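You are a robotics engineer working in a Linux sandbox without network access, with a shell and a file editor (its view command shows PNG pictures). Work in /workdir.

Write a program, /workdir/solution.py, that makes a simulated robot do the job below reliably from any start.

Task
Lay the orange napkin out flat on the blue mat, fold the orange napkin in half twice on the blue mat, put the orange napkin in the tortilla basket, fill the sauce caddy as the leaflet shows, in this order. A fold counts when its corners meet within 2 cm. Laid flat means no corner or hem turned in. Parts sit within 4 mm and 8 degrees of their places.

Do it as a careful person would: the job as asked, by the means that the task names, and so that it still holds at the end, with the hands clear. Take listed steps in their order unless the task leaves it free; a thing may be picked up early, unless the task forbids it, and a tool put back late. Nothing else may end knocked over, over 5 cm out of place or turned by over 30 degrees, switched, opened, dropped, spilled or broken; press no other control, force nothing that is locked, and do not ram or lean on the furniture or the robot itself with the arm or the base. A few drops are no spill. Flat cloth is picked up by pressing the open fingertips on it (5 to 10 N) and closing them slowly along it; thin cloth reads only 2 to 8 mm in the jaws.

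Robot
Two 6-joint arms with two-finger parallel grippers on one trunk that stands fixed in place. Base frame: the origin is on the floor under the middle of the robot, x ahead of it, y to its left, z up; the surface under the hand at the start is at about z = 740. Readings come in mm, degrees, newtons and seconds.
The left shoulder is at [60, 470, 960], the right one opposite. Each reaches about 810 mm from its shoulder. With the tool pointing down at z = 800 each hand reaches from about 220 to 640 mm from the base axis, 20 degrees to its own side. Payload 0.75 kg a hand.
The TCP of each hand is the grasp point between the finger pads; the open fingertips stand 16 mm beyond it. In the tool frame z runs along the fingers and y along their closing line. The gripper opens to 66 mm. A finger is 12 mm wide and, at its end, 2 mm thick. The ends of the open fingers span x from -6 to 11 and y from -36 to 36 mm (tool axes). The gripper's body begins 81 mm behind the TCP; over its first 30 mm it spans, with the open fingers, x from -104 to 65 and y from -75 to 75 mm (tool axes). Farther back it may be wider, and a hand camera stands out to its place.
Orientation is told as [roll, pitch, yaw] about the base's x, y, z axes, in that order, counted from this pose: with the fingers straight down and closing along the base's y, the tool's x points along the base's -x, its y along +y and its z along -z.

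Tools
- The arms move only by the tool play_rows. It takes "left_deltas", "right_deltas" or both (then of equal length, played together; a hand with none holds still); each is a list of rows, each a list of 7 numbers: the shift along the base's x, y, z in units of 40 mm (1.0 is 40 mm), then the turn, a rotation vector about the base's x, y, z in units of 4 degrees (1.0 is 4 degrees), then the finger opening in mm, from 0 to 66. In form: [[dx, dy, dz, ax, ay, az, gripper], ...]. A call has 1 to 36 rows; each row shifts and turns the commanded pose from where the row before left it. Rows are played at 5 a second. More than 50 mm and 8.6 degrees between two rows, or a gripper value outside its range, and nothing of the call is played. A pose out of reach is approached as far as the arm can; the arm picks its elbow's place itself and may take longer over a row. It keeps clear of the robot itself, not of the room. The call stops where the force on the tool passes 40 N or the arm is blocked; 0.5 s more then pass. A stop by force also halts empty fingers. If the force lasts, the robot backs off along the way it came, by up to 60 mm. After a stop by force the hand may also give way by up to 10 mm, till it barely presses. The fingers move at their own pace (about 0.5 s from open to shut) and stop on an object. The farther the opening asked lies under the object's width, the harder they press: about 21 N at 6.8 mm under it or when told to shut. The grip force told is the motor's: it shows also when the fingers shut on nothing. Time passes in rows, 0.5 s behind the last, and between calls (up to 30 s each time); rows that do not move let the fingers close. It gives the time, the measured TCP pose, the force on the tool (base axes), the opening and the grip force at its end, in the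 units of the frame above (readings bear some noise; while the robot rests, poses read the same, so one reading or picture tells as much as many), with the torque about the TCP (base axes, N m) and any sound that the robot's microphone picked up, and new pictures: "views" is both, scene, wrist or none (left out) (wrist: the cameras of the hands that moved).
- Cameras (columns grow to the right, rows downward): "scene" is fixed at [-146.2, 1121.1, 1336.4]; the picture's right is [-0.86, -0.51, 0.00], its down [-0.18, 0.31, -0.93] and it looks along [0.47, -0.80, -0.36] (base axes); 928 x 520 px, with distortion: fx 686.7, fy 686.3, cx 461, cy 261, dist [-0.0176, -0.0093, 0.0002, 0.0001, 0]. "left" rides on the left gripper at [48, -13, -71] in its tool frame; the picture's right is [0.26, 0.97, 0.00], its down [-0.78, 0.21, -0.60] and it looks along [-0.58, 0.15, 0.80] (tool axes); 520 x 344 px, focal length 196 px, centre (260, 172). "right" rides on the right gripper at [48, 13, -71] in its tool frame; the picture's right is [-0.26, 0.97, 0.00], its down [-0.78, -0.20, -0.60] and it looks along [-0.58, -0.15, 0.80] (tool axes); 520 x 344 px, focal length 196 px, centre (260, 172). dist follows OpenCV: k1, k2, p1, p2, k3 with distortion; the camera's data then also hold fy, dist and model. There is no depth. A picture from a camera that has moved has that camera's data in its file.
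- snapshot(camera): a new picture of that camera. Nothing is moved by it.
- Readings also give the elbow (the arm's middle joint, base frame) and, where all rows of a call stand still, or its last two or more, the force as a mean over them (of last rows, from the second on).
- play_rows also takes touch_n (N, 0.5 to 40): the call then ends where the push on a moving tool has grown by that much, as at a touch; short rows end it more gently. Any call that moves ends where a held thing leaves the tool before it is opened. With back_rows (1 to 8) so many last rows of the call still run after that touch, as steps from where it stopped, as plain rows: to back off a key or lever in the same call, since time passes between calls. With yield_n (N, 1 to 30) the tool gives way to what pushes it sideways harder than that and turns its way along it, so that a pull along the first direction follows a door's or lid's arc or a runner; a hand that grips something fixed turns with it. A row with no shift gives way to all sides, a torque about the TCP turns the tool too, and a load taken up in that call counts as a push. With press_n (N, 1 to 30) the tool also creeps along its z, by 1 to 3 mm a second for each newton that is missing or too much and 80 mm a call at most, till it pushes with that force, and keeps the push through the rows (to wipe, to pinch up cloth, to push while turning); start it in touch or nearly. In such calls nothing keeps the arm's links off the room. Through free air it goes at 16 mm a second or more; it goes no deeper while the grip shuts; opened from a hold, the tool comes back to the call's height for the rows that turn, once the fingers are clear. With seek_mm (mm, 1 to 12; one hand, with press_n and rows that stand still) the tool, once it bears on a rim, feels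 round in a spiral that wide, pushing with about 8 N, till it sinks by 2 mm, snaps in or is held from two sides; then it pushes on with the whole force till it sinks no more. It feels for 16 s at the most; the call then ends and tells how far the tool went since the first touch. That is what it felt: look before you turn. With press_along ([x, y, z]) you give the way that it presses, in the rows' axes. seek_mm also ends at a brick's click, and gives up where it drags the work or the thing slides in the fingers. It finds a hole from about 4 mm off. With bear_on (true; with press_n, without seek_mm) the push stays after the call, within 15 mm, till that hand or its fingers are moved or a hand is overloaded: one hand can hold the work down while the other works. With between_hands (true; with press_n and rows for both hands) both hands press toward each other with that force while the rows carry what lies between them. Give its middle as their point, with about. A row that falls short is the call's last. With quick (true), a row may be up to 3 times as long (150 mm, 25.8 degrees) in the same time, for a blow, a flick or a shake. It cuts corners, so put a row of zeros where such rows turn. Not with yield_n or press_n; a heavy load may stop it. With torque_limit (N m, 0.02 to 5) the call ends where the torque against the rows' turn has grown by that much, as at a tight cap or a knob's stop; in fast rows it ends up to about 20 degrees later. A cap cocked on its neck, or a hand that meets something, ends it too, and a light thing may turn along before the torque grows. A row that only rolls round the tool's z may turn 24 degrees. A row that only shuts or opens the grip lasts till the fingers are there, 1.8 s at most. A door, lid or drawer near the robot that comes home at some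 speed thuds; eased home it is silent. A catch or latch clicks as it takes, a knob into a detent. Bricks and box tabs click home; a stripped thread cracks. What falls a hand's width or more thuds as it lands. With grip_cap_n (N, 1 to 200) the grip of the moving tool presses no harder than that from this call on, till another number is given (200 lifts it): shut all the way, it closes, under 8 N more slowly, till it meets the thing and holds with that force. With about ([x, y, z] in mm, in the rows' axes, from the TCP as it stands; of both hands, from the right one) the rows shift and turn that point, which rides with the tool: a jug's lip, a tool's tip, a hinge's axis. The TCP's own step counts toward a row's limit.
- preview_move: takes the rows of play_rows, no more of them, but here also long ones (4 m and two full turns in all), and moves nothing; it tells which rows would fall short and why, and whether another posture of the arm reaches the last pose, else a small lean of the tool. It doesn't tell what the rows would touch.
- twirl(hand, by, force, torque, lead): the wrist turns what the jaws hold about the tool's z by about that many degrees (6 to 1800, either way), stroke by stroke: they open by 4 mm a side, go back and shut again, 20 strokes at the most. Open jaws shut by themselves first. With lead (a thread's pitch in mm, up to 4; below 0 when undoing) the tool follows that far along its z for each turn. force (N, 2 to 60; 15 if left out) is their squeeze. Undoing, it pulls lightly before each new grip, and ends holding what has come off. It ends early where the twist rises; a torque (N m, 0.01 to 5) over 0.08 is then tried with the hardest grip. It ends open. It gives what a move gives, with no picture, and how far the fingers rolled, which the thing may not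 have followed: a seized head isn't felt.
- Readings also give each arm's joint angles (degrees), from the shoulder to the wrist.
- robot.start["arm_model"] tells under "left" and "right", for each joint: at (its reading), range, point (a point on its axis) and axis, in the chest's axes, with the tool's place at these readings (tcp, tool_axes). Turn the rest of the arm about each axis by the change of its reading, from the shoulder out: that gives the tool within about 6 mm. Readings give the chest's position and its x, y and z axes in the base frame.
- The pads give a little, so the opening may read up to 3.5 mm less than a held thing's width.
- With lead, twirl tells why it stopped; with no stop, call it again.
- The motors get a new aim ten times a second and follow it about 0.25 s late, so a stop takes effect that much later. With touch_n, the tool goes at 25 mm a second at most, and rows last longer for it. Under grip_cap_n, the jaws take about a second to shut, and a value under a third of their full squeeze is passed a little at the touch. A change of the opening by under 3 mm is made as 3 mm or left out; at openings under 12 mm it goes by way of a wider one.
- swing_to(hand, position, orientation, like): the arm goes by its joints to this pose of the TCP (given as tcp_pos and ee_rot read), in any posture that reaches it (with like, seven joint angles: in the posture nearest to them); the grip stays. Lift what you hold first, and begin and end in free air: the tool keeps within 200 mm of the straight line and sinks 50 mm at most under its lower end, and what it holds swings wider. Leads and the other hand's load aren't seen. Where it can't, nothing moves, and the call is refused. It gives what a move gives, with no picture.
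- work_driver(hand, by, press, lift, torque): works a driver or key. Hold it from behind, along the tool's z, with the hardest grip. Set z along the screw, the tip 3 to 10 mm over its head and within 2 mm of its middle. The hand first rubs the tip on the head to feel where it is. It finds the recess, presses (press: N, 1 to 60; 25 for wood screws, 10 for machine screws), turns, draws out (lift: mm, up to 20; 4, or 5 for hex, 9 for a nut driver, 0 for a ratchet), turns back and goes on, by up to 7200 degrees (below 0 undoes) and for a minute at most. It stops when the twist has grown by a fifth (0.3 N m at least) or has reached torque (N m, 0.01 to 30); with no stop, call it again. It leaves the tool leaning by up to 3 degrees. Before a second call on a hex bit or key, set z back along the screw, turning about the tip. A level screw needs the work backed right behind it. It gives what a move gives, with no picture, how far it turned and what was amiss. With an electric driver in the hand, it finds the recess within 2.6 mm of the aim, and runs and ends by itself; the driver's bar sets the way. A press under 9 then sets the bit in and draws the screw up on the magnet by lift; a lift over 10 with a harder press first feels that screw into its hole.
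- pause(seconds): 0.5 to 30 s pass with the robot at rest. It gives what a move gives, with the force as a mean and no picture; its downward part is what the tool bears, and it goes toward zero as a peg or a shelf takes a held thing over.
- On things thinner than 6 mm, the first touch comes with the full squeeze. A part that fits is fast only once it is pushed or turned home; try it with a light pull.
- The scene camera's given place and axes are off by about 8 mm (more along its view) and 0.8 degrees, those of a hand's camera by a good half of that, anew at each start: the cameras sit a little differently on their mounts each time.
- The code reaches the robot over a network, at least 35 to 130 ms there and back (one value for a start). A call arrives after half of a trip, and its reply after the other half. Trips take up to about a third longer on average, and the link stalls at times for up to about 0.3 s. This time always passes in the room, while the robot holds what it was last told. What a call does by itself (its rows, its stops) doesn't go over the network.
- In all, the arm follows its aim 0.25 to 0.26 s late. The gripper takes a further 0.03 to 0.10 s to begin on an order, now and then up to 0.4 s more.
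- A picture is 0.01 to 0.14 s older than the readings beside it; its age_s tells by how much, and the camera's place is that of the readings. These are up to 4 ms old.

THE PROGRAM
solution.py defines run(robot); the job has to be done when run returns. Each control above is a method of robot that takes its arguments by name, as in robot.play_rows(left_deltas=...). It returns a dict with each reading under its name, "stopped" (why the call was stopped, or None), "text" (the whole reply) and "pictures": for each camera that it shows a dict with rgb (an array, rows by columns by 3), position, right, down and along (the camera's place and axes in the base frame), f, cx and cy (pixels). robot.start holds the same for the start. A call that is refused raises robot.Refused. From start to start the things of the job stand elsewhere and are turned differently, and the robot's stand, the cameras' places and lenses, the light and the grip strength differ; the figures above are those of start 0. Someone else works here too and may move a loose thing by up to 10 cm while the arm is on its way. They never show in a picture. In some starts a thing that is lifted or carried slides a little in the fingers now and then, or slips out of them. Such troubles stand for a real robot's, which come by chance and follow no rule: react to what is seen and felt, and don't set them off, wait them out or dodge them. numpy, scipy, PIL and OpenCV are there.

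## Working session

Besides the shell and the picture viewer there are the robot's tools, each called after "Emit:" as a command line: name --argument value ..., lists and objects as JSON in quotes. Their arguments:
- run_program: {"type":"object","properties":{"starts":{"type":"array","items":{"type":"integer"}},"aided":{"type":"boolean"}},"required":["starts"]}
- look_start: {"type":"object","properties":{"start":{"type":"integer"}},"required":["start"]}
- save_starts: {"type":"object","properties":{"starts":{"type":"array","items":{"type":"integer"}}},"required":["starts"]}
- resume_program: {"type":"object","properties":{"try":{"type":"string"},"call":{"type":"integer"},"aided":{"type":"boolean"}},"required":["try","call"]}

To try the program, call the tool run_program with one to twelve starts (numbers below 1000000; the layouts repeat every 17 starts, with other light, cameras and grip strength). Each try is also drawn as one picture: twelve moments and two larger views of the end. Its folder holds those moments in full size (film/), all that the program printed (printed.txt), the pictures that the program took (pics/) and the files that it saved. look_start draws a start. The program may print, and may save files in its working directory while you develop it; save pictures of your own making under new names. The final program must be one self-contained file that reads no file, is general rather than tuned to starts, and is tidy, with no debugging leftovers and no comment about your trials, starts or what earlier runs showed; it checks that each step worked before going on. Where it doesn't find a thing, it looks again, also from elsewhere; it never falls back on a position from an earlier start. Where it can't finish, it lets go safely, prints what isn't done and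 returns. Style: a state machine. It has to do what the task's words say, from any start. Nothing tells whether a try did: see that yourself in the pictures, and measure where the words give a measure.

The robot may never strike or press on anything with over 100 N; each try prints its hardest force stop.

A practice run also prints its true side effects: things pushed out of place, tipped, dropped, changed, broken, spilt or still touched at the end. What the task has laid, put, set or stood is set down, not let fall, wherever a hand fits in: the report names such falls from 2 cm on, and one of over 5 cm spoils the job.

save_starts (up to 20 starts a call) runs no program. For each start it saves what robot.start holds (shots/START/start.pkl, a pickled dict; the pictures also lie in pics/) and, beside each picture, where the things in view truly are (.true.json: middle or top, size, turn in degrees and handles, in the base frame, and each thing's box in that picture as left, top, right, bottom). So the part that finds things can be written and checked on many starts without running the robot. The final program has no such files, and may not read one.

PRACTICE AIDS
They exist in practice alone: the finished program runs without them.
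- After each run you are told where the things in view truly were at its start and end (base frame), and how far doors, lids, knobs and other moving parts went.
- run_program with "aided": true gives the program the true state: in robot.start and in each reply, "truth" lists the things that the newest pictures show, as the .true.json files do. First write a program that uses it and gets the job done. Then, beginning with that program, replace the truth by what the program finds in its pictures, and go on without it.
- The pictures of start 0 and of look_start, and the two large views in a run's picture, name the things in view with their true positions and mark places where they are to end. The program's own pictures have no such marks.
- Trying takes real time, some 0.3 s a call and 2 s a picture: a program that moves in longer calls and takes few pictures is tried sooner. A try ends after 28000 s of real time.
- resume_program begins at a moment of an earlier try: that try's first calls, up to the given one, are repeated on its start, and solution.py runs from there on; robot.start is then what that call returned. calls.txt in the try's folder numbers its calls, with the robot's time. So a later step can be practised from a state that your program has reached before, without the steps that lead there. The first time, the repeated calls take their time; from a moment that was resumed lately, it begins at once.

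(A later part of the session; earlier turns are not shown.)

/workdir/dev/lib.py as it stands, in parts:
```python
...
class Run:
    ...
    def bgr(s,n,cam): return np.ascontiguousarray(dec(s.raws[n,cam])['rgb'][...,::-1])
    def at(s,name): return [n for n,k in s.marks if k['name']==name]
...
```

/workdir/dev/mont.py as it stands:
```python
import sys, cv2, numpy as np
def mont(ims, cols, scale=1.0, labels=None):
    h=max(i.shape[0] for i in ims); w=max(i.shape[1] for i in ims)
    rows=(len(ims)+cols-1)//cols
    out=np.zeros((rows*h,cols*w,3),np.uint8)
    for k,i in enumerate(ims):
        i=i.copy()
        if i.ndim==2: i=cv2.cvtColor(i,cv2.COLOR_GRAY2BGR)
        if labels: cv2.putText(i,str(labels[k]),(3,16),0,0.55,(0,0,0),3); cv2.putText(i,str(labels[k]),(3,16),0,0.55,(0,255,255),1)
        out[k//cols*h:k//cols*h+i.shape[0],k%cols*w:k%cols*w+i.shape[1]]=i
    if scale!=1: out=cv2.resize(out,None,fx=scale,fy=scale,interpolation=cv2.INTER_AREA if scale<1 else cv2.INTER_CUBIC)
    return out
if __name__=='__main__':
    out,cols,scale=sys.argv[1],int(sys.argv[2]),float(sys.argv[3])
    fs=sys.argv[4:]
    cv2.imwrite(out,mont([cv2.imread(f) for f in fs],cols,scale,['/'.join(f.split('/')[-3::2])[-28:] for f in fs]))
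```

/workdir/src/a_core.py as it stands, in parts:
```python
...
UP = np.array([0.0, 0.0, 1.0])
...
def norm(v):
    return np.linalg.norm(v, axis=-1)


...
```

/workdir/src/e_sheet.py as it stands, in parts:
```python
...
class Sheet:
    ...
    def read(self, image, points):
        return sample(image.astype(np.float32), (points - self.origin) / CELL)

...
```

```bash
cd /workdir; for s in 20 21 22; do grep -h '^== inbasket\|^== over3\|^== mid3' runs/026_start$s/dev.txt | cut -c1-300; done; cat dev/shots.py; cat dev/show.py
```

```text
== mid3 w=1.6 C[[267,-40,754],[260,-64,743],[259,-60,744],[258,-54,749]] P[4,6,10,17,22,25] o0.24
== over3  C[[296,320,757],[293,292,748],[289,298,748],[288,304,755]] P[6,7,13,18,23,28] o0.25
== inbasket area=33.4 sides=[203.6,159.5,181.6,143.7] blunt=[6.8,11.5,15.1,5.7] off=[[-68.0,85.0],[-123.1,-111.0],[35.9,-123.4],[72.5,54.5]] C[[295,319,757],[293,292,748],[289,298,748],[288,303,754]] P[5,7,12,17,22,27] o0.26
== mid3 w=2.3 C[[273,-77,749],[272,-70,748],[270,-56,759],[276,-49,754]] P[7,9,14,21,21,28] o0.24
== over3  C[[317,258,752],[320,261,754],[314,278,759],[323,282,760]] P[4,10,18,20,21,25] o0.24
== inbasket area=35.3 sides=[235.3,114.5,247.9,150.1] blunt=[8.3,3.0,2.1,7.9] off=[[-68.0,126.5],[-113.9,-104.2],[-1.0,-123.1],[81.3,110.8]] C[[317,258,752],[320,261,754],[314,278,759],[323,282,760]] P[4,10,18,20,21,25] o0.27
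== mid3 w=7.8 C[[250,-61,748],[254,-66,744],[258,-70,743],[253,-55,753]] P[6,6,7,11,12,16] o0.23
== over3  C[[301,256,752],[304,252,748],[307,251,747],[299,266,756]] P[3,5,8,10,15,17] o0.25
== inbasket area=27.1 sides=[190.4,161.8,159.9,140.8] blunt=[4.3,0.7,0.3,2.6] off=[[-70.1,71.7],[-106.8,-115.2],[54.5,-102.3],[69.9,56.8]] C[[301,256,752],[304,252,748],[307,251,747],[299,265,756]] P[3,5,8,9,14,16] o0.26
exec(open('/workdir/dev/lib.py').read())
r=Run(sys.argv[1]); names=sys.argv[2].split(','); I=[];Lb=[]
for n,k in r.marks:
    if k['name'] in names:
        for x in r.raws:
            if n-1<=x[0]<=n and x[1] in HANDS:
                v=r.view(*x); ax,tip=r.poses[x[0]][x[1]]; c=v.project(tip).astype(int); im=r.bgr(*x)
                a=int(np.clip(c[0]-110,0,300)); b=int(np.clip(c[1]-90,0,174))
                I.append(cv2.resize(im[b:b+170,a:a+220],None,fx=1.6,fy=1.6,interpolation=cv2.INTER_CUBIC)); Lb.append(f'{x[0]} {x[1][0]} {k["name"]}')
cv2.imwrite('/workdir/tmp/a.png',mont(I,4,1,Lb))
exec(open('/workdir/dev/lib.py').read())
def panels(d,res=2.3,sts=('spread',),half=225):
    r=Run(d); ims=[];lab=[]; M=r.marks
    for q,(n,k) in enumerate(M):
        if k['name']!='look' or k['st'] not in sts: continue
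        ks=[x for x in r.raws if n-1<=x[0]<=n and x[1] in HANDS]; V=[r.view(*x) for x in ks]
        sh=Sheet(V,r.mat,half=300)
        if sh.area<9000: continue
        nx=M[q+1][1] if q+1<len(M) else {}
        rest=list(itertools.takewhile(lambda m:m['name']!='state',[m for _,m in M[q+1:]]))
        ex=[nx[z] for z in('a','b','xy') if z in nx]
        ims.append(draw_sheet(sh,V,r.corners[n],res=res,half=half,extra=ex))
        lab.append('%d#%d %.0f '%(r.num,n,sh.area/900)+(('E' if nx.get('edge') else 'N') if 'way' in nx else '')+''.join({'taut':' s%.0f'%m.get('span',0),'untaken':' X','slip':' SLIP','pinch':'p'}.get(m['name'],'') for m in rest))
    return ims,lab
if __name__=='__main__':
    pre=sys.argv[1]; rows=[panels(f'{pre}_start{s}',res=2.5) for s in sys.argv[2:]]; rows=[x for x in rows if x[0]]; c=min(9,max(len(i) for i,l in rows)); I=[];Lb=[]
    for i,l in rows:
        p=(-len(i))%c; I+=i+[i[0]*0]*p; Lb+=l+['']*p
    cv2.imwrite('/workdir/tmp/a.png',mont(I,c,1,Lb))
```

```bash
cd /workdir; cat > dev/t20.py <<'E'
exec(open('/workdir/dev/lib.py').read())
I=[];Lb=[]
for s in (20,21,22):
    r=Run(f'026_start{s}')
    for nm in ('mid1','over3','inbasket'):
        n=r.at(nm)[0]
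        x=[x for x in r.raws if n-1<=x[0]<=n and x[1]=='left'][-1]
        I.append(r.bgr(*x)); Lb.append(f'{s} {nm}')
cv2.imwrite('/workdir/tmp/a.png',mont(I,3,1,Lb))
E
python3 dev/t20.py
```

```text
(no output)
```

View /workdir/tmp/a.png

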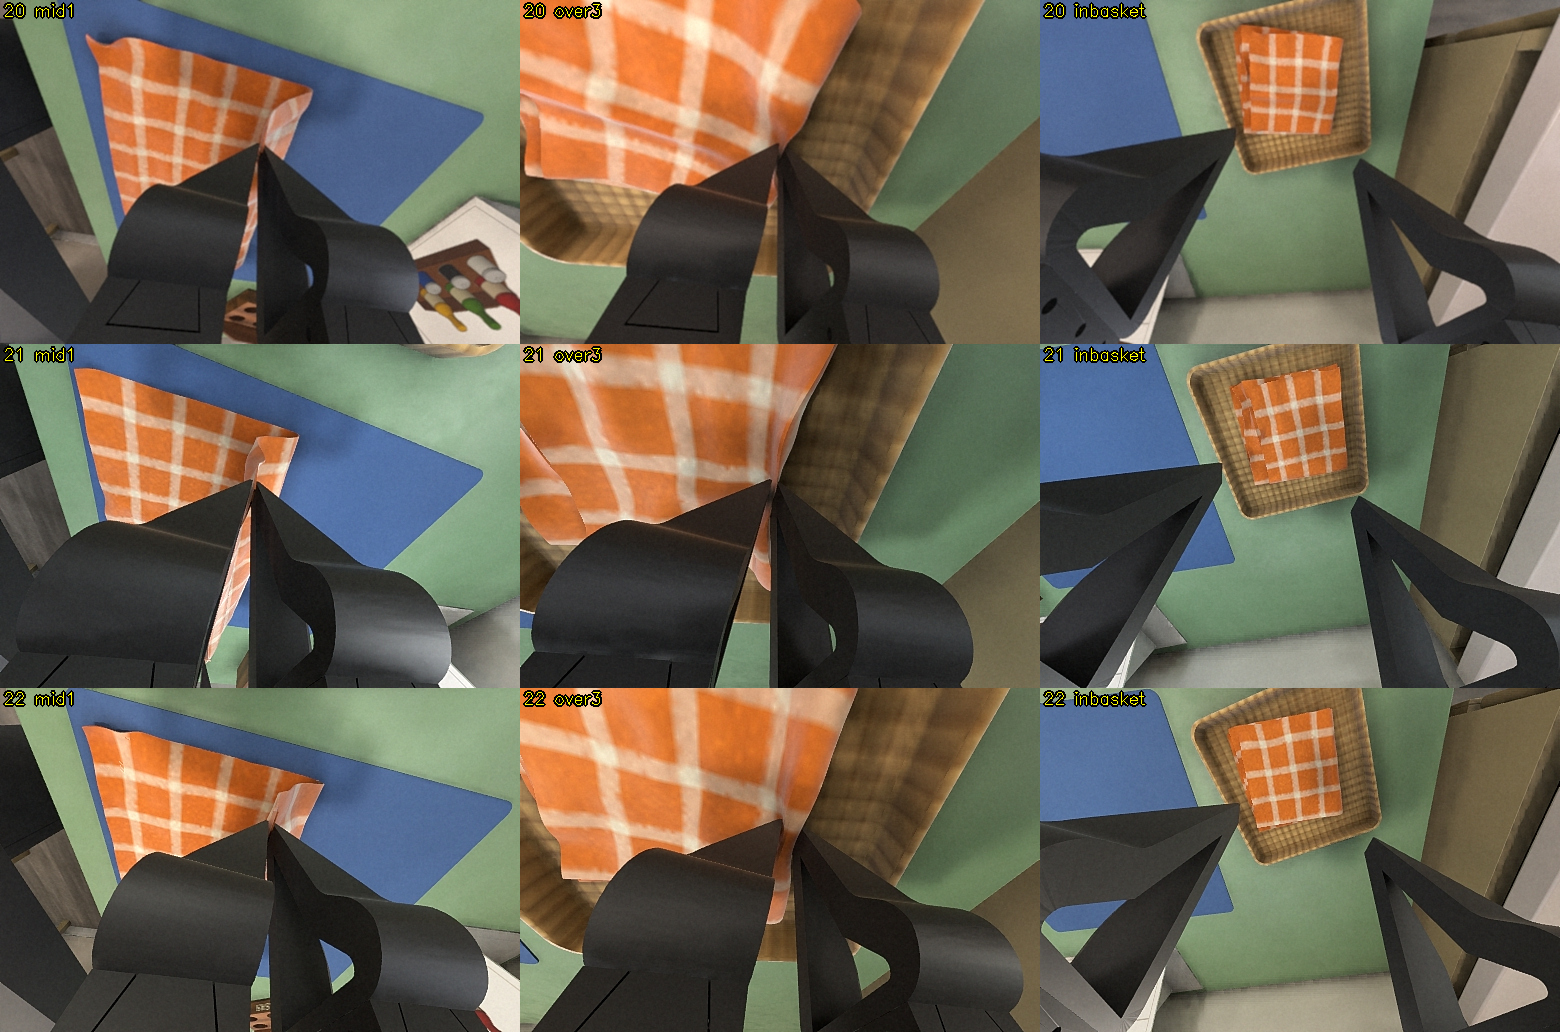

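```bash
cd /workdir; cat src/i_caddy.py
```

```text
# ---------------------------------------------------------------- filling the caddy

CARRY_Z = 884.0    # a foot at this height passes over everything on the table
# Right-hand poses (x, y, z, heading, tilt) that show the right part of the table.
OVERVIEW = [(520, -400, 1040, 0, 10), (440, -440, 1060, 0, -12), (290, -440, 1060, 0, -15),
            (430, -560, 1050, 90, -15)]


def posts_of(colour, place, foot):
    if colour == "metal":
        return [[*place, 18, foot + 68]]
    return [[*place, 18, foot + 82], [*place, 11, foot + 122]]


class Filler:
    """The right hand sets the bottles and shakers into the caddy, one by one."""

    def __init__(self, hands):
        self.hands, self.rig, self.room = hands, hands.rig, hands.room
        self.arm = self.rig.arms["right"]
        self.caddy = None
        self.waiting = list(CRUETS)
        self.places = {}     # on the table; the shakers' names are only guessed until `told_apart`
        self.told_apart = False
        # Of the held thing: where and at which heading it was taken, and its foot from the fingertips.
        self.origin = self.heading = self.tilt = self.offset = None

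    def empty_holes(self):
        return list(range(len(CRUETS) - len(self.waiting), len(CRUETS)))

    def take_stock(self, shift=(0, 0, 0)):
        """Look over the right part of the table; true if the caddy and all waiting things are found."""
        views = [self.rig.look({"right": [self.hands.raised("right", 905),
                                          pose(np.add(tip, shift), tool(heading, tilt), OPEN)]})[0]
                 for *tip, heading, tilt in OVERVIEW]
        self.room.leaflet = find_leaflet(views, self.room.mat) or self.room.leaflet
        window = (225, -660), (760, -215)
        found = self.locate_caddy(views, window)
        holes = [] if self.caddy is None else placed(self.caddy, HOLES)
        self.places, self.told_apart = {}, False
        for colour in dict.fromkeys(CRUETS[name] for name in self.waiting):
            names = [name for name in self.waiting if CRUETS[name] == colour]
            self.places.update(zip(names, find_standing(views, colour, len(names), *window,
                                                        taken=[*holes, *self.places.values()])))
        self.post_all()
        note('stock', caddy=self.caddy, places={k[:3]: v.round().tolist() for k, v in self.places.items()}, leaflet=self.room.leaflet[0])  # dev
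        return found and len(self.places) == len(self.waiting)

    def locate_caddy(self, views, window):
        """Find the caddy by its holes or, once these are mostly filled, by the bottles in it."""
        empty, guesses = self.empty_holes(), [] if self.caddy is None else [self.caddy]
        if len(empty) > 3:
            guesses.append(find_caddy(views, empty))
        else:
            red, yellow = (find_standing(views, colour, 1, *window) for colour in ("red", "yellow"))
            if red and yellow:
                angle = bearing(yellow[0] - red[0])
                guesses.append(np.r_[red[0] - turn2(angle) @ HOLES[0], angle])
        fits = [fit_caddy(views, guess, empty) for guess in guesses if guess is not None]
        caddy, points = max(fits, key=lambda fit: fit[1], default=(None, 0))
        if points > 25 * len(empty):
            self.caddy = caddy
        return points > 25 * len(empty)

    def post_all(self):
        """Tell the room where everything stands."""
        for number, (name, colour) in enumerate(CRUETS.items()):
            self.room.posts.pop(name, None)
            if name in self.places:
                self.room.posts[name] = posts_of(colour, self.places[name], TABLE_Z)
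            elif name not in self.waiting:
                self.room.posts[name] = posts_of(colour, placed(self.caddy, HOLES[number]), SEAT_Z)
        if self.caddy is not None:
            self.room.posts["caddy"] = ([[x, y, 6, z + 5] for x, y, z in placed(self.caddy, BOARD)]
                                        + [[x, y, 42, PLATE_Z] for x, y in placed(self.caddy, HOLES)])

    def tell_shakers_apart(self):
        """Look at each waiting shaker from the side and name it; false if one is not there."""
        names, looks = list(self.places), []
        for name in names:
            place = self.places[name]
            heading = self.room.astride("right", at(place, 890), 24, OPEN, name)[1]
            view, = self.rig.look({"right": [self.hands.raised("right", 900),
                                             pose(at(place - 75 * along(heading), 895), tool(heading, 24), OPEN)]})
            found = find_standing([view], "metal", 1, place - 26, place + 26)
            if not found:
                return False
            looks.append((found[0], shaker_looks(view, found[0])[-len(names):]))
            note('shaker', at=found[0], looks=np.round(shaker_looks(view, found[0]) * 100))  # dev
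        order = max(itertools.permutations(looks), key=lambda way: np.trace([look for _, look in way]))
        self.places, self.told_apart = dict(zip(names, (place for place, _ in order))), True
        self.post_all()
        return True

    def plan(self, name):
        """The fingers' tilt, and the hand's headings at the thing and at its hole."""
        hole = placed(self.caddy, HOLES[self.empty_holes()[0]])
        options = []
        for tilt in (8, 14, 20, 26, 32):
            cost, taking = self.room.astride("right", at(self.places[name], TABLE_Z + GRIP_HEIGHT), tilt, 58, name)
            more, giving = self.room.astride("right", at(hole, SEAT_Z + GRIP_HEIGHT), tilt, 44, name)
            options.append((cost + more + (tilt / 20) ** 2, tilt, taking, giving))
        note('plan', k=name, best=np.array(min(options)))  # dev
        if np.isinf(min(options)[0]):
            raise Trouble(f"the hand has no room to set the {name}")
        return min(options)[1:]

    def pick(self, name, tilt, heading):
        """Look at the thing from close by, grip it and lift it; true if it is held."""
        rig, axes, colour, place = self.rig, tool(heading, tilt), CRUETS[name], self.places[name]
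        profile, offset = profile_of(colour), GRIP_HEIGHT * UP + 12 * axes[:, 2]
        over = at(place + offset[:2], TABLE_Z + profile[-1, 1] + 28)
        view, = rig.look({"right": [self.hands.raised("right", 905), pose(at(over, 905), axes, 58), pose(over)]})
        found = find_standing([view], colour, 1, place - 30, place + 30)
        note('pre', k=name, d=found[0] - place if found else None)  # dev
        if not found:
            return False
        tip = at(found[0], TABLE_Z) + offset
        rig.move({"right": [pose(at(tip, over[2] - 6), axes, pace=12), pose(tip + 8 * UP, pace=20)]})
        rig.move({"right": pose(tip, axes, pace=5)})
        place = fit_outline([rig.view("right")], profile, standing, found[0], [5, 5])[0]
        rig.move({"right": [pose(grip=0), pose()]})
        if 30 < self.arm.width < 40:
            axes, tip = self.arm.pose()
            self.origin, self.heading, self.tilt = place, heading, tilt
            self.offset = axes.T @ (at(place, TABLE_Z) - tip) * [1, 0, 1]
            note('gripped', w=self.arm.width, offset=self.offset)  # dev
            if self.bring([(at(place, TABLE_Z + 20), 10), (at(place, CARRY_Z), 30)], heading):
                return True
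        self.let_go(58)
        return False

    def foot(self):
        axes, tip = self.arm.pose()
        return tip + axes @ self.offset

    def goal(self, foot, heading):
        """The fingertips' place and axes at which the held thing stands upright on that point."""
        axes = tool(heading, self.tilt)
        return foot - axes @ self.offset, axes

    def bring(self, path, heading, rest=0):
        """Take the held thing's foot through (point, pace) waypoints; true if it is still held."""
        way = [pose(*self.goal(foot, heading), pace=pace) for foot, pace in path]
        return self.rig.move({"right": way}, rest) and self.arm.width > 30

    def let_go(self, opening):
        tip = self.rig.tip("right")
        self.rig.move({"right": [pose(grip=opening), pose(), pose(tip + 12 * UP, pace=6),
                                 pose(at(tip, max(tip[2] + 12, 905)), pace=25)]}, rest=1)
        self.origin = None

    def mind_slide(self, view, profile):
        """Take it into account if the thing has slid or tipped in the fingers."""
        axes = self.arm.pose()[0]
        shift, pitch = find_slide(view, profile, axes @ tool(0, self.tilt).T, self.foot(), axes[:, 1])
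        note('slide', shift=axes.T @ shift, pitch=pitch)  # dev
        if norm(shift) > 4.5 or abs(pitch) > 5:
            self.offset = self.offset + axes.T @ shift
            self.tilt += pitch * (abs(pitch) > 3)

    def sight_hole(self, view):
        """Where the next hole is, by this picture; None if it is not seen."""
        empty = self.empty_holes()
        caddy, points = fit_caddy([view], self.caddy, empty)
        note('sight', d=caddy - self.caddy, n=points)  # dev
        if points < 8 * min(len(empty), 3):
            return None
        self.caddy = caddy
        return placed(caddy, HOLES[empty[0]])

    def sink(self, depth):
        """Lower the held thing in small steps until it bears on something or is that low."""
        lags = []
        while self.foot()[2] > depth and sum(lags[-2:]) < 3.2 and len(lags) < 16:
            before = self.foot()[2]
            self.rig.play({"right": [[0, 0, -0.05, 0, 0, 0, 0]] * 2})
            lags.append(4 - (before - self.foot()[2]))
        note('sunk', z=float(self.foot()[2]), lags=np.array(lags))  # dev
        return max(sum(lags[-2:]), 0)

    def insert(self, name, heading):
        """Carry the held thing to its hole and seat it; true if it went in."""
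        rig, profile = self.rig, profile_of(CRUETS[name])
        hole = placed(self.caddy, HOLES[self.empty_holes()[0]])
        if not self.bring([(at(hole, CARRY_Z), 35)], heading, rest=2):
            return False
        view = rig.view("right")
        self.mind_slide(view, profile)
        steps = np.arange(-6, 6.1, 0.5)
        aims = np.array(list(itertools.product(steps, steps)))
        chances = np.exp(-norm(aims) ** 2 / 8)
        hole = self.sight_hole(view)
        for attempt in range(10):
            if attempt % 3 == 0:
                if hole is None or not self.bring([(at(hole, PLATE_Z + 12), 20)], heading, rest=2):
                    return False
                view = rig.view("right")
                self.mind_slide(view, profile)
                self.sight_foot(view, profile)
                seen = self.sight_hole(view)
                hole = hole if seen is None else seen
            above = at(hole + aims[chances.argmax()], PLATE_Z + 5)
            if not self.bring([(above, 4)], heading):
                return False
            rig.settle({"right": self.goal(above, heading)}, within=1.3)
            tried = self.foot()[:2] - hole
            note('peck', tried=tried)  # dev
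            strain = self.sink(SEAT_Z - 8)
            if self.foot()[2] < SEAT_Z + 9:
                return self.arm.width > 30
            chances *= 1 - 0.95 * np.exp(-norm(aims - tried) ** 2 / 4)
            rig.play({"right": [[0, 0, (strain + 9) / 120, 0, 0, 0, 0]] * 3})
        return False

    def sight_foot(self, view, profile):
        """Correct where the held thing's foot is taken to be, by its outline in this picture."""
        axes, foot = self.arm.pose()[0], self.foot()

        def frames(places):
            upright, feet = standing(places)
            return upright @ axes @ tool(0, self.tilt).T, feet + (foot[2] - TABLE_Z) * UP

        place = fit_outline([view], profile, frames, foot[:2], [3, 3], below=25)[0]
        note('foot', d=axes.T @ at(place - foot[:2], 0))  # dev
        self.offset = self.offset + 0.8 * axes.T @ at(place - foot[:2], 0)

    def put_back(self):
        """Stand what is still held where it was taken from."""
        if self.origin is None:
            return
        if self.arm.width > 30:
            self.rig.move({"right": pose(self.rig.tip("right") + max(CARRY_Z - self.foot()[2], 0) * UP, pace=20)})
            self.bring([(at(self.origin, CARRY_Z), 35), (at(self.origin, TABLE_Z + 14), 20)], self.heading)
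            self.sink(TABLE_Z - 10)
        self.let_go(58)

    def stands_in_hole(self, name):
        hole = placed(self.caddy, HOLES[self.empty_holes()[0]])
        found = find_standing([self.rig.view("right")], CRUETS[name], 1, hole - 20, hole + 20)
        note('seated', k=name, d=found[0] - hole if found else None)  # dev
        return bool(found) and norm(found[0] - hole) < 12

    def set_next(self):
        """Set the next thing into its hole; false if that failed and the table needs a new look."""
        name = self.waiting[0]
        if CRUETS[name] == "metal" and not (self.told_apart or self.tell_shakers_apart()):
            return False
        tilt, taking, giving = self.plan(name)
        if not self.pick(name, tilt, taking):
            return False
        if not self.insert(name, giving):
            self.put_back()
            return False
        self.let_go(44)
        if not self.stands_in_hole(name):
            self.rig.move({"right": pose(self.rig.tip("right") + 40 * UP, grip=OPEN)}, rest=2)
            if not self.stands_in_hole(name):
                return False
        del self.places[self.waiting.pop(0)]
        self.post_all()
        return True

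    def all_stand(self, shift):
        """A last look at the caddy: true if every thing stands in its hole."""
        heading = self.arm.outward(self.caddy)
        tip = at(self.caddy[:2] - 90 * along(heading), 990) + shift
        views = self.rig.look({"right": [self.hands.raised("right", 905), pose(tip, tool(heading, -12), OPEN)]})
        found = [find_standing(views, colour, 1, hole - 20, hole + 20)
                 for colour, hole in zip(CRUETS.values(), placed(self.caddy, HOLES))]
        note('allstand', d=[(f[0] - h).round().tolist() if f else None for f, h in zip(found, placed(self.caddy, HOLES))])  # dev
        return all(found)
```

```bash
cd /workdir; cat src/h_things.py
```

```text
# ---------------------------------------------------------------- finding the caddy

PLATE_Z = 768.0      # top of the caddy's plate
SEAT_Z = 746.0       # floor of its holes
HOLE_RADIUS = 19.3
# Holes in the leaflet's order: the back row from left to right, then the front row.
HOLES = np.array([[u, v] for v in (27.5, -34.5) for u in (-66.0, 0.0, 66.0)])
BOARD = np.array([[u, 60.0, 795 - max(abs(u) - 45, 0) / 5] for u in np.linspace(-90, 90, 13)])


def plane(low, high, z):
    """A level grid of points, indexed by y and x."""
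    xs, ys = (np.arange(a, b, CELL) for a, b in zip(low, high))
    return np.stack(np.meshgrid(xs, ys, [z]), -1)[:, :, 0]


def colours(image, pixels):
    return np.stack([sample(image[..., c], pixels) for c in range(3)], -1)


def ring(inner, outer):
    """A kernel that averages over a ring."""
    steps = CELL * np.arange(-int(outer / CELL), int(outer / CELL) + 1)
    radius = np.hypot(*np.meshgrid(steps, steps))
    kernel = ((radius >= inner) & (radius <= outer)).astype(np.float32)
    return kernel / kernel.sum()


def is_wood(image):
    red, green, blue = np.moveaxis(image, -1, 0)
    return (red > 1.12 * green) & (green > 0.95 * blue) & (red < 2.6 * green)


def placed(frame, points):
    """Points given in a frame (x, y, turn), in the base frame; heights stay."""
    points = np.array(points, float)
    points[..., :2] = frame[:2] + points[..., :2] @ turn2(frame[2]).T
    return points


def find_caddy(views, empty):
    """The caddy's x, y and turn, found by its empty holes and its back board, or None."""
    grid = plane((250, -720), (820, -180), PLATE_Z)
    holes = np.zeros(grid.shape[:2], np.float32)
    for view in views:
        pixels = view.project(grid)
        top = colours(balanced(view), pixels)
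        light = np.log(top[..., 0] + 5)
        wood = cv2.filter2D((is_wood(top) & view.sees(pixels)).astype(np.float32), -1, ring(22, 28))
        depth = cv2.filter2D(light, -1, ring(22, 28)) - cv2.filter2D(light, -1, ring(0, 17))
        holes = np.maximum(holes, np.clip(depth, 0, 0.8) * np.clip(2.5 * wood - 1.2, 0, 1))
    found = []
    for angle in np.arange(0, 360, 2.0):
        score = sum(np.roll(holes, -np.round(turn2(angle) @ hole / CELL).astype(int), (1, 0))
                    for hole in HOLES[empty])
        best = np.unravel_index(score.argmax(), score.shape)
        found.append((score[best] / len(empty), np.r_[grid[best][:2], angle]))
    best = max(score for score, _ in found)
    if best < 0.15:
        return None

    def board_seen(caddy):
        shares = [is_wood(colours(balanced(view), pixels))[view.sees(pixels)]
                  for view in views for pixels in [view.project(placed(caddy, BOARD))]]
        return np.concatenate(shares + [[0.5]]).mean()

    return max((entry for entry in found if entry[0] > 0.85 * best),
               key=lambda entry: entry[0] / best + board_seen(entry[1]))[1]


def rim_points(view, centre, reach):
    """Points seen on the rim of a hole near this centre, with their outward directions."""
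    outward = along(np.arange(0, 360, 7.5)).T
    steps = np.arange(-reach - 2, reach + 2.1, 0.25)
    lines = centre + (HOLE_RADIUS + steps)[:, None] * outward[:, None]
    pixels = view.project(np.dstack([lines, np.full(lines.shape[:2], PLATE_Z)]))
    colour = gaussian_filter1d(colours(balanced(view), pixels), 2, axis=1)
    rise = colour[:, 6:, 0] - colour[:, :-6, 0]
    peak = rise[:, 5:-5].argmax(1) + 8
    rays = np.arange(len(outward))
    inside, outside = colour[rays, peak - 8], colour[rays, peak + 8]
    good = (view.sees(pixels[rays, peak - 8]) & view.sees(pixels[rays, peak + 8]) & is_wood(outside)
            & (inside.max(1) < 0.8 * outside[:, 0]))
    return lines[rays, peak][good]


def fit_caddy(views, caddy, empty):
    """The caddy's place made exact on the rims of its empty holes, and how many points agree."""
    for reach in (7, 3):
        rims = [(number, point) for number in empty for view in views
                for point in rim_points(view, placed(caddy, HOLES[number]), reach)]
        if len(rims) < 10:
            return caddy, 0
        numbers, points = map(np.array, zip(*rims))
        fit = least_squares(
            lambda frame: np.r_[norm(points - placed(frame, HOLES[numbers])) - HOLE_RADIUS,
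                                0.05 * (frame - caddy) * [1, 1, 10]],
            caddy, loss="cauchy", f_scale=0.6)
        caddy = fit.x
    return caddy, int((np.abs(fit.fun[:-3]) < 1).sum())


# ---------------------------------------------------------------- finding bottles and shakers

# Profiles as (radius, height) from the foot up.
BOTTLE = np.array([[17, 0], [18, 1.5], [18, 70], [8.9, 92], [8.9, 107], [10.4, 108], [10.4, 122]])
SHAKER = np.array([[17, 0], [18, 1.5], [17.8, 62.5], [14.2, 65], [8, 67.5]])
GRIP_HEIGHT = 58.0
# In the leaflet's order, each with the colour of its top.
CRUETS = {"red bottle": "red", "green bottle": "green", "yellow bottle": "yellow",
          "salt shaker": "metal", "pepper shaker": "metal", "chili shaker": "metal"}


def profile_of(colour):
    return SHAKER if colour == "metal" else BOTTLE


def relative_colours(view):
    """The picture's colours, with the table's green as 1."""
    image = cv2.GaussianBlur(balanced(view), (0, 0), 0.6) + 1
    table = is_table(image) & (view.free > 0)
    return image / (np.median(image[table, 1]) if table.sum() > 500 else 150.0)


def painted(view, colour):
    """Which pixels have that colour."""
    red, green, blue = np.moveaxis(relative_colours(view), -1, 0)
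    grey = np.minimum(red, blue) / np.maximum(np.maximum(red, blue), green)
    return {"red": (red > 1.7 * green) & (red > 1.7 * blue),
            "green": (blue < 0.58 * green) & (red < 0.84 * green),
            "yellow": (blue < 0.62 * green) & (red > 0.88 * green) & (red < 1.5 * green),
            "metal": ((grey > 0.86) | (view.rgb.min(2) > 235)) & (green > 0.6)}[colour].astype(np.float32)


def likeness(views, colour, places):
    """How much each place looks like a bottle of that colour, or like a metal top standing free."""
    circles = ((13, 65), (29, 60)) if colour == "metal" else ((7, 122), (14, 76))
    sums = np.zeros((2, 2) + places.shape[:-1])
    for view in views:
        paint = painted(view, colour)
        for part, (radius, height) in enumerate(circles):
            for angle in range(0, 360, 40):
                flat = places + radius * along(angle)
                pixels = view.project(np.dstack([flat, np.full(flat.shape[:2], TABLE_Z + height)]))
                seen = view.sees(pixels)
                sums[part] += seen * sample(paint, pixels), seen
    top, below = sums[:, 0] / (sums[:, 1] + 1)
    return gaussian_filter(top * (1 - below if colour == "metal" else below), 0.8)


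def shaker_looks(view, place):
    """How much a shaker, seen at a slant, is like the salt, the pepper and the chili."""
    toward = bearing(view.position[:2] - place)
    points = [at(place + 18 * along(toward + angle), TABLE_Z + height)
              for angle in range(-45, 46, 15) for height in range(24, 50, 4)]
    red, green, blue = np.median(colours(relative_colours(view), view.project(points)), 0)
    return np.array([min(red, 1.2) - 0.65, 0.65 - max(red, blue), np.log(blue / red) - 0.35])


def edge_score(view, profile, frames, below=np.inf):
    """How well the picture's edges follow a thing's outline, for each (axes, foot) near the first."""
    heights = np.unique(np.r_[profile[:, 1], np.arange(0, profile[-1, 1], 4)])
    radii = np.interp(heights, profile[:, 1], profile[:, 0])
    circle = along(np.arange(0, 360, 7.5)).T
    surface = np.dstack([radii[:, None, None] * circle, np.repeat(heights[:, None], len(circle), 1)])
    axes, feet = frames
    rings = view.project(feet[0] + surface @ axes[0].T)
    shape = np.zeros(2 * np.array(view.rgb.shape[:2]), np.uint8)
    for lower, upper in zip(rings, rings[1:]):
        hull = cv2.convexHull(np.int32(np.clip(np.vstack([lower, upper]), -999, 1999) * 16))
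        cv2.fillConvexPoly(shape, hull, 1, shift=3)
    contours = cv2.findContours(shape, cv2.RETR_EXTERNAL, cv2.CHAIN_APPROX_NONE)[0]
    if not contours:
        return np.zeros(len(feet))
    outline = gaussian_filter1d(max(contours, key=len)[:, 0] / 2, 2, axis=0, mode="wrap")
    normals = across((np.roll(outline, -3, 0) - np.roll(outline, 3, 0)).T).T
    keep = np.flatnonzero(view.sees(outline) & view.shows(outline, 4))
    keep = keep[::len(keep) // 200 + 1]
    if len(keep) < 15:
        return np.zeros(len(feet))
    outline, normals = outline[keep], normals[keep] / (norm(normals[keep])[:, None] + 1e-9)
    points = surface.reshape(-1, 3)[norm(rings.reshape(-1, 1, 2) - outline).argmin(0)]
    points, outline, normals = (part[points[:, 2] <= below] for part in (points, outline, normals))
    pixels = view.project(feet[:, None] + points @ axes.transpose(0, 2, 1))
    pixels += outline - pixels[0]
    image = smooth(view.rgb, 0.7)
    outer, inner = colours(image, pixels + normals), colours(image, pixels - normals)
    contrast = norm(outer - inner) / (norm(outer + inner) / 2 + 60)
    return (contrast / (contrast + 0.15)).sum(1) / max(len(points), 1)


def fit_outline(views, profile, frames_for, start, spans, below=np.inf):
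    """Search ever more finely for the numbers whose frames fit the outline best; gives the score too."""
    best, spans = np.array(start, float), np.array(spans, float)
    steps = np.array(sorted(itertools.product(np.linspace(-1, 1, 11), repeat=len(best)), key=norm))
    for scale in (1, 0.4, 0.12):
        tries = best + scale * spans * steps
        scores = [edge_score(view, profile, frames_for(tries), below) for view in views]
        scores = np.sum(scores, 0) / max(np.count_nonzero(np.max(scores, 1)), 1)
        best = tries[scores.argmax()]
    return best, scores.max()


def standing(places):
    return np.tile(np.eye(3), (len(places), 1, 1)), np.c_[places, np.full(len(places), TABLE_Z)]


def find_standing(views, colour, count, low, high, taken=()):
    """Places in that window, other than the taken ones, where things with such a top stand."""
    places = plane(low, high, 0)[::2, ::2, :2]
    score, found = likeness(views, colour, places), []
    for place in taken:
        score[norm(places - place) < 26] = 0
    while len(found) < count + 2 and score.max() > 0.2:
        place = places[np.unravel_index(score.argmax(), score.shape)]
        place, fit = fit_outline(views, profile_of(colour), standing, place, [7, 7])
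        found.append((fit * score.max(), place))
        score[norm(places - place) < 34] = 0
    return [place for merit, place in sorted(found, key=lambda entry: -entry[0])[:count] if merit > 0.09]


def find_slide(view, profile, axes, foot, closing):
    """How a thing in the fingers differs from this frame: the foot's shift and the turn about `closing`."""
    ways = np.array([np.cross(closing, axes[:, 2]), axes[:, 2]])

    def frames(tries):
        turns = np.array([turn(pitch * closing) for pitch in tries[:, 2]])
        pivot = foot + GRIP_HEIGHT * axes[:, 2]
        return turns @ axes, pivot + tries[:, :2] @ ways + turns @ (foot - pivot)

    best = fit_outline([view], profile, frames, [0, 0, 0], [6, 14, 14])[0]
    return frames(best[None])[1][0] - foot, best[2]


# ---------------------------------------------------------------- finding the leaflet and the basket

BASKET_HALF, BASKET_FLOOR, BASKET_TOP = 110.0, 745.0, 775.0


def find_leaflet(views, mat):
    """The right end of the leaflet's foot and its direction, or None."""
    grid = plane((mat[0] + MAT_HALF[0] - 25, -580), (mat[0] + 440, 200), TABLE_Z)
    votes = np.zeros((2,) + grid.shape[:2])
    for view in views:
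        pixels = view.project(grid)
        colour = colours(relative_colours(view), pixels)
        paper = (colour.min(-1) > 0.86 * colour.max(-1)) & (colour[..., 1] > 0.9)
        votes += view.sees(pixels) * np.array([paper | (colour.min(-1) > 1.2), is_table(100 * colour)])
    paper = cv2.morphologyEx(np.uint8((votes[0] > 0) & (votes[1] == 0)), cv2.MORPH_OPEN, np.ones((2, 2)))
    pieces = cv2.findContours(cv2.dilate(paper, np.ones((3, 3))), cv2.RETR_EXTERNAL, cv2.CHAIN_APPROX_NONE)[0]
    pieces = [piece for piece in pieces if len(piece) > 180]
    if not pieces:
        return None
    points = grid[0, 0, :2] + CELL * np.vstack(pieces)[:, 0]
    lines = []
    for angle in np.arange(65, 116, 1.0):
        depths = points @ -across(along(angle))
        foot = points[depths < depths.min() + 7]
        lines.append((len(foot), angle, foot[(foot @ along(angle)).argmin()]))
    count, angle, end = max(lines, key=lambda line: line[0])
    return (end, along(angle)) if count > 50 else None


def find_basket(views):
    """The basket's x, y and turn, by the square of straw that it makes on the table; or None."""
    grid = plane((130, 90), (800, 620), BASKET_TOP)[::2, ::2]
    votes, seen = np.zeros((2,) + grid.shape[:2])
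    for view in views:
        pixels = view.project(grid)
        colour = colours(balanced(view), pixels)
        red, green, blue = np.moveaxis(colour, -1, 0)
        straw = (green - blue > 0.45 * (red - blue)) & (green > 1.15 * blue) & (red > 1.05 * green)
        votes += view.sees(pixels) * (1.0 * straw - (is_table(colour) | is_mat(colour)))
        seen += view.sees(pixels)
    votes, found = np.float32(votes / np.maximum(seen, 1)), []
    steps = 2 * CELL * np.arange(-48, 49)
    for angle in np.arange(-45, 45, 3.0):
        beyond = np.abs(np.dstack(np.meshgrid(steps, steps)) @ turn2(angle)).max(-1) - BASKET_HALF
        kernel = np.float32((beyond < 0) * (0.25 + (beyond > -20)) - (np.abs(beyond - 10) < 10))
        score = cv2.filter2D(votes, -1, kernel / np.abs(kernel).sum(), borderType=cv2.BORDER_CONSTANT)
        best = np.unravel_index(score.argmax(), score.shape)
        found.append((score[best], *grid[best][:2], angle))
    return np.array(max(found)[1:]) if max(found)[0] > 0.45 else None


def basket_posts(basket):
    """Rows of x, y, radius and top that cover the basket's rim."""
    steps = np.linspace(-1, 1, 15)
    rim = [(BASKET_HALF - 5) * np.array(point) for step in steps
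           for point in ((step, 1), (step, -1), (1, step), (-1, step))]
    return [[x, y, 6, BASKET_TOP] for x, y in placed(basket, rim)]
```

```bash
cd /workdir; for s in 20 21 27; do echo "## $s"; awk '/to=take_stock/{p=1} p' runs/026_start$s/dev.txt | grep '^==\|!!\|force\|block' | grep -v '== state\|== sight\|== pre\|gripped' | sed 's/== //' | cut -c1-170 | awk '{printf "%s| ", $0} /^seated|^stock/{print ""}' | cut -c1-700; echo; done
```

```text
## 20
stock caddy=[556.6,-353.6,158.9] places={'red':[343.0,-478.0],'gre':[446.0,-532.0],'yel':[402.0,-370.0],'sal':[360.0,-553.0],'pep':[325.0,-408.0],'chi':[327.0,-328.0]} le| 
plan k=redbottle best=[1.4,8.0,-41.6,57.0] | slide shift=[-14.8,-0.0,6.8] pitch=-10.1 | slide shift=[1.6,0.0,-4.4] pitch=-0.8 | foot d=[1.0,-2.5,0.0] | peck tried=[-0.5,-0.9] | sunk z=766.9 lags=[-0.1,2.2,2.3] | peck tried=[1.7,0.5] | sunk z=766.5 lags=[0.0,0.4,2.8] | peck tried=[-0.3,0.9] | sunk z=768.9 lags=[0.7,2.7] | slide shift=[-0.1,0.0,2.3] pitch=4.5 | foot d=[-0.3,0.6,-0.0] | peck tried=[1.7,-2.3] | sunk z=767.0 lags=[2.2,0.7,2.1,3.8] | peck tried=[-3.1,0.4] | sunk z=769.1 lags=[-0.1,3.7] | peck tried=[-0.8,2.9] | sunk z=767.2 lags=[-0.2,3.2,2.5] | slide shift=[0.4,-0.0,2.4] pitch=3.8 | foot d=[0.8,-0.9,0.0] | peck tried=[-2.3,-3.5] | sunk z=766.6 lags=[1.2,2.4] | peck tried=[2.1,2.7
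plan k=greenbottle best=[3.3,20.0,-59.1,50.1] | slide shift=[2.1,0.0,-1.1] pitch=-0.7 | slide shift=[1.6,-0.0,-0.6] pitch=-0.7 | foot d=[1.7,0.3,-0.6] | peck tried=[1.4,-0.5] | sunk z=746.8 lags=[1.4,-0.4,0.6,1.0,-0.6,0.0,0.6,3.8] | seated k=greenbottle d=[4.7,1.8] | 
plan k=yellowbottle best=[3.3,8.0,16.3,35.0] | slide shift=[2.3,-0.0,-1.6] pitch=-0.3 | slide shift=[1.7,0.0,-1.7] pitch=-0.8 | foot d=[1.5,-0.6,-0.2] | peck tried=[-0.2,0.2] | sunk z=746.1 lags=[0.8,-0.0,-1.0,0.1,0.6,0.2,1.2,3.7] | seated k=yellowbottle d=[3.5,2.6] | 
shaker at=[361.4,-554.5] looks=[-34.0,34.0,-48.0] | shaker at=[324.7,-409.5] looks=[19.0,-19.0,-47.0] | shaker at=[327.7,-326.6] looks=[-30.0,3.0,21.0] | plan k=saltshaker best=[2.6,8.0,-27.1,-79.4] | slide shift=[-0.3,-0.0,0.0] pitch=0.3 | slide shift=[-0.5,-0.0,-1.1] pitch=0.0 | foot d=[-0.5,0.4,0.1] | peck tried=[-0.9,0.5] | sunk z=746.8 lags=[-1.3,0.9,-1.1,-0.6,1.8,-1.1,3.8,3.7] | seated k=saltshaker d=[-0.8,-3.1] | 
plan k=peppershaker best=[2.2,8.0,-45.7,-75.0] | slide shift=[-0.3,0.0,6.4] pitch=-3.5 | slide shift=[-19.5,0.0,-0.9] pitch=-12.5 | foot d=[-0.9,1.0,0.1] | peck tried=[0.1,1.6] | sunk z=762.5 lags=[-1.7,1.0,0.6,3.9] | peck tried=[-0.4,-0.7] | sunk z=761.9 lags=[-0.4,-0.6,2.2,3.6] | peck tried=[1.0,-0.9] | sunk z=761.6 lags=[-0.1,-1.0,2.7,3.7] | slide shift=[2.1,-0.0,-6.7] pitch=-5.3 | foot d=[1.2,-2.5,0.2] | peck tried=[-2.8,0.3] | sunk z=768.0 lags=[-0.1,4.0] | peck tried=[2.2,0.5] | sunk z=768.4 lags=[0.4,2.1,3.9] | peck tried=[-2.6,-3.5] | sunk z=767.8 lags=[1.6,2.5] | slide shift=[-7.9,-0.0,10.2] pitch=2.6 | foot d=[1.5,-3.3,0.4] | peck tried=[0.6,-3.1] | sunk z=757.0 lags=[-0.3,1.8,0.9,
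plan k=chilishaker best=[2.7,8.0,-1.8,-79.7] | slide shift=[-1.3,0.0,6.7] pitch=-2.2 | slide shift=[2.0,-0.0,-4.0] pitch=8.1 | foot d=[-0.1,1.3,0.0] | peck tried=[0.8,0.7] | sunk z=746.3 lags=[-1.0,1.4,0.1,-0.7,-0.1,0.7,1.1,3.9] | seated k=chilishaker d=[-0.4,-5.8] | 
allstand d=[[4.0,2.0],[5.0,0.0],[2.0,4.0],[0.0,3.0],None,None] | allstand d=[[2.0,0.0],[4.0,-2.0],[0.0,2.0],[4.0,1.0],[7.0,2.0],[2.0,2.0]] | 

## 21
stock caddy=[597.5,-362.4,94.2] places={'red':[252.0,-309.0],'gre':[297.0,-494.0],'yel':[383.0,-399.0],'sal':[420.0,-498.0],'pep':[737.0,-438.0],'chi':[300.0,-426.0]} lea| 
plan k=redbottle best=[1.1,8.0,-10.1,4.4] | slide shift=[-14.2,-0.0,2.0] pitch=-8.8 | slide shift=[13.7,-0.0,-3.5] pitch=8.1 | foot d=[0.4,-0.3,0.0] | peck tried=[-0.4,0.5] | sunk z=745.6 lags=[0.6,0.8,0.1,0.2,0.1,0.1,0.0,3.2] | seated k=redbottle d=[2.6,-2.0] | 
plan k=greenbottle best=[3.7,14.0,-65.8,-18.3] | slide shift=[3.4,0.0,-2.6] pitch=1.9 | slide shift=[0.4,0.0,-1.8] pitch=0.0 | foot d=[0.2,-0.5,-0.1] | peck tried=[0.4,0.5] | sunk z=743.8 lags=[0.7,-0.1,0.5,0.5,-0.4,-0.0,-0.4,1.9,3.8] | seated k=greenbottle d=[5.0,-1.6] | 
plan k=yellowbottle best=[3.3,20.0,72.4,-11.2] | slide shift=[8.2,-0.0,-3.4] pitch=3.1 | slide shift=[-6.8,-0.0,2.0] pitch=-3.2 | foot d=[0.1,-0.1,-0.1] | peck tried=[1.5,-0.0] | sunk z=745.8 lags=[0.4,0.6,-2.3,0.8,0.2,-0.4,0.2,3.6] | seated k=yellowbottle d=[5.4,-0.6] | 
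shaker at=[420.0,-500.5] looks=[-32.0,32.0,-38.0] | shaker at=[736.2,-440.0] looks=[55.0,-104.0,-43.0] | shaker at=[302.2,-425.9] looks=[-34.0,3.0,35.0] | plan k=saltshaker best=[27.1,32.0,2.5,84.4] |    !! gap arms 632 room -14|    !! gap arms 634 room -16| 276 play_ w3 t 480.0  stopped in row 5 (right hand): the force on the tool passed its limit at 45 N (the readings are from after the stop); the commanded pose is now the |    !! gap arms 633 room -10|    !! gap arms 624 room -10| stock caddy=[597.1,-362.7,94.1] places={'sal':[420.0,-498.0],'pep':[766.0,-437.0],'chi':[395.0,-310.0]} leaflet=[737.6,-452.0] | 
shaker at=[420.0,-499.2] looks=[-38.0,38.0,-42.0] | shaker at=[770.2,-437.6] looks=[55.0,-122.0,-44.0] | shaker at=[395.8,-310.2] looks=[18.0,-18.0,-43.0] | plan k=saltshaker best=[inf,8.0,0.0,44.4] | 

## 27
stock caddy=[563.8,-406.3,6.6] places={'red':[344.0,-432.0],'gre':[428.0,-577.0],'yel':[403.0,-419.0],'sal':[492.0,-294.0],'pep':[285.0,-449.0],'chi':[322.0,-326.0]} leaf| 
plan k=redbottle best=[2.2,8.0,47.6,90.8] | slide shift=[0.3,0.0,-1.7] pitch=0.8 | slide shift=[0.6,-0.0,-1.8] pitch=0.8 | foot d=[0.2,-0.2,-0.0] | peck tried=[-0.0,-0.5] | sunk z=746.5 lags=[1.2,1.8,-1.3,-0.3,-0.4,-0.2,1.7,3.9] | seated k=redbottle d=[1.0,3.8] | 
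plan k=greenbottle best=[5.4,20.0,33.7,-99.7] | slide shift=[1.1,0.0,-4.5] pitch=3.6 | slide shift=[-0.1,0.0,0.1] pitch=0.3 | foot d=[-0.2,0.3,0.1] | peck tried=[-0.1,0.0] | sunk z=749.8 lags=[-0.9,1.0,-1.3,1.5,-1.7,1.3,3.9] | seated k=greenbottle d=[-4.6,-4.4] | 
plan k=yellowbottle best=[5.1,8.0,8.5,-40.5] | slide shift=[0.3,0.0,-1.2] pitch=1.3 | slide shift=[0.3,-0.0,-0.8] pitch=2.0 | foot d=[-0.0,0.2,0.0] | peck tried=[-0.5,-0.9] | sunk z=747.2 lags=[0.1,1.5,-1.4,-0.6,0.1,-0.2,2.7,3.9] | seated k=yellowbottle d=[4.0,-3.2] | 
shaker at=[493.1,-295.6] looks=[-28.0,-10.0,35.0] | shaker at=[287.0,-450.2] looks=[10.0,-10.0,-45.0] | shaker at=[325.7,-326.4] looks=[-26.0,26.0,-43.0] | plan k=saltshaker best=[1.8,8.0,55.0,52.5] | slide shift=[2.0,0.0,-3.1] pitch=0.3 | slide shift=[2.1,0.0,-1.7] pitch=2.9 | foot d=[1.7,0.1,-0.2] | peck tried=[0.6,0.3] | sunk z=747.2 lags=[-0.2,0.8,-0.7,0.8,-0.0,-0.3,1.2,3.8] | seated k=saltshaker d=[2.1,2.1] | 
plan k=peppershaker best=[1.2,8.0,-1.6,53.3] | stock caddy=[564.3,-406.6,6.8] places={'pep':[493.0,-294.0],'chi':[750.0,-385.0]} leaflet=[721.0,-396.0] | 
shaker at=[493.6,-295.5] looks=[-26.0,-11.0,32.0] | shaker at=[754.2,-386.3] looks=[55.0,-100.0,-45.0] | plan k=peppershaker best=[1.2,8.0,-18.1,53.3] | slide shift=[3.1,-0.0,-4.1] pitch=0.0 | slide shift=[0.4,0.0,1.1] pitch=1.5 | foot d=[0.4,0.1,-0.1] | peck tried=[0.4,0.4] | sunk z=750.5 lags=[-1.0,0.2,1.0,-2.1,1.1,1.4,3.9] | seated k=peppershaker d=[1.4,2.4] | 
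plan k=chilishaker best=[inf,8.0,0.0,53.7] | 
```

```bash
cd /workdir; cat > dev/t21.py <<'E'
exec(open('/workdir/dev/lib.py').read())
import pickle
I=[];Lb=[];out=[]
first=True
for s in range(20,32):
    r=Run(f'026_start{s}'); name=None
    for q,(n,k) in enumerate(r.marks):
        if k['name']=='plan': name=k['k']; tilt=k['best'][1]
        if k['name']=='gripped': off=k['offset'].copy(); t0=tilt; j=0
        if k['name']=='slide':
            T=[t for t in r.replies[n].get('truth',[]) if name.split()[0] in t['name'] and 'top' not in t]
            if first and T: print(T); first=False
            ax,tip=r.poses[n]['right']
            if T and j<2:
                mid=np.array(T[0]['middle']); h=61 if 'bottle' in name else 33.75
                d=ax.T@(mid-(tip+ax@off+h*UP))
                out.append(f"{s}#{n} {name[:3]} t{t0:.0f} true {d.round().astype(int).tolist()} est {k['shift'].round().astype(int).tolist()} {k['pitch']:.0f}".replace(', ',','))
                if abs(k['pitch'])>5 or norm(k['shift'])>6 or norm(d)>8: print(out[-1], {a:b for a,b in T[0].items() if a in('tilt','lean','leans')})
            j+=1
print(len(out))
E
python3 dev/t21.py
```

```text
[{'name': 'red sauce bottle', 'centre': [606.0, -401.0, 942.0], 'size': [36.0, 36.0, 122.0], 'yaw': -113.0, 'tilt': 1, 'foot_top_z': [881.0, 1004.0]}]Traceback (most recent call last):
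  File "/workdir/dev/t21.py", line 15, in <module>
    mid=np.array(T[0]['middle']); h=61 if 'bottle' in name else 33.75
                 ~~~~^^^^^^^^^^
KeyError: 'middle'
```

```bash
cd /workdir; sed -i "s/T\[0\]\['middle'\]/T[0]['centre']/; s/if first and T: print(T); first=False/pass/" dev/t21.py; python3 dev/t21.py
```

```text
20#217 red t8 true [1,2,4] est [-15,0,7] -10 {'tilt': 1}
20#219 red t8 true [-8,2,3] est [2,0,-4] -1 {'tilt': 10}
20#362 pep t8 true [5,-1,0] est [0,0,6] -3 {'tilt': 1}
20#364 pep t8 true [2,-1,0] est [-20,0,-1] -13 {'tilt': 3}
20#450 chi t8 true [4,-1,0] est [-1,0,7] -2 {'tilt': 1}
20#452 chi t8 true [4,-1,0] est [2,0,-4] 8 {'tilt': 1}
21#205 red t8 true [11,-9,-3] est [-14,0,2] -9 {'tilt': 0}
21#207 red t8 true [1,-8,-1] est [14,0,-4] 8 {'tilt': 8}
21#228 gre t14 true [5,-12,-3] est [3,0,-3] 2 {'tilt': 0}
21#230 gre t14 true [5,-11,-3] est [0,0,-2] 0 {'tilt': 0}
21#251 yel t20 true [6,-10,-3] est [8,0,-3] 3 {'tilt': 1}
21#253 yel t20 true [9,-11,-5] est [-7,0,2] -3 {'tilt': 3}
22#412 pep t8 true [3,-1,-2] est [0,0,5] 5 {'tilt': 1}
24#219 gre t20 true [-4,4,2] est [-12,0,4] -5 {'tilt': 0}
24#221 gre t20 true [-10,4,3] est [9,0,-2] 5 {'tilt': 5}
24#356 pep t20 true [3,-6,-2] est [3,0,2] 10 {'tilt': 1}
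25#372 chi t8 true [-2,-1,0] est [0,0,6] 4 {'tilt': 0}
26#211 gre t14 true [2,2,20] est [7,0,17] 0 {'tilt': 0}
26#213 gre t14 true [1,2,19] est [0,0,0] 0 {'tilt': 1}
26#288 pep t8 true [-4,2,-1] est [-13,0,5] -11 {'tilt': 2}
27#206 red t8 true [3,8,0] est [0,0,-2] 1 {'tilt': 0}
27#208 red t8 true [3,9,0] est [1,0,-2] 1 {'tilt': 0}
27#228 gre t20 true [-1,-8,0] est [1,0,-4] 4 {'tilt': 2}
27#230 gre t20 true [2,-8,-2] est [0,0,0] 0 {'tilt': 4}
27#249 yel t8 true [6,-8,1] est [0,0,-1] 1 {'tilt': 0}
27#251 yel t8 true [7,-8,0] est [0,0,-1] 2 {'tilt': 0}
27#279 sal t8 true [9,6,0] est [2,0,-3] 0 {'tilt': 0}
27#281 sal t8 true [8,6,0] est [2,0,-2] 3 {'tilt': 0}
27#318 pep t8 true [126,238,128] est [3,0,-4] 0 {'tilt': 0}
27#320 pep t8 true [118,243,22] est [0,0,1] 1 {'tilt': 0}
28#174 red t8 true [-2,1,2] est [0,0,-3] -6 {'tilt': 0}
30#231 yel t32 true [4,8,-4] est [0,0,-2] 0 {'tilt': 4}
30#258 yel t26 true [4,9,-3] est [0,0,-2] -1 {'tilt': 4}
30#284 yel t26 true [4,8,-4] est [2,0,-2] -0 {'tilt': 4}
30#311 yel t26 true [4,9,-3] est [1,0,-2] -0 {'tilt': 4}
31#166 red t8 true [9,3,0] est [1,0,0] 0 {'tilt': 0}
31#168 red t8 true [9,3,0] est [1,0,-2] -1 {'tilt': 0}
31#189 gre t20 true [7,4,-2] est [2,0,-1] -0 {'tilt': 0}
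31#191 gre t20 true [8,5,-2] est [1,0,-1] -0 {'tilt': 0}
31#211 yel t8 true [8,7,-1] est [0,0,0] -1 {'tilt': 3}
31#213 yel t8 true [6,6,0] est [1,0,-3] -2 {'tilt': 0}
31#240 sal t8 true [8,2,2] est [-2,0,-1] -5 {'tilt': 4}
31#242 sal t8 true [8,2,1] est [-1,0,-1] -4 {'tilt': 4}
31#261 pep t8 true [5,6,2] est [-1,0,-1] -4 {'tilt': 3}
106
```

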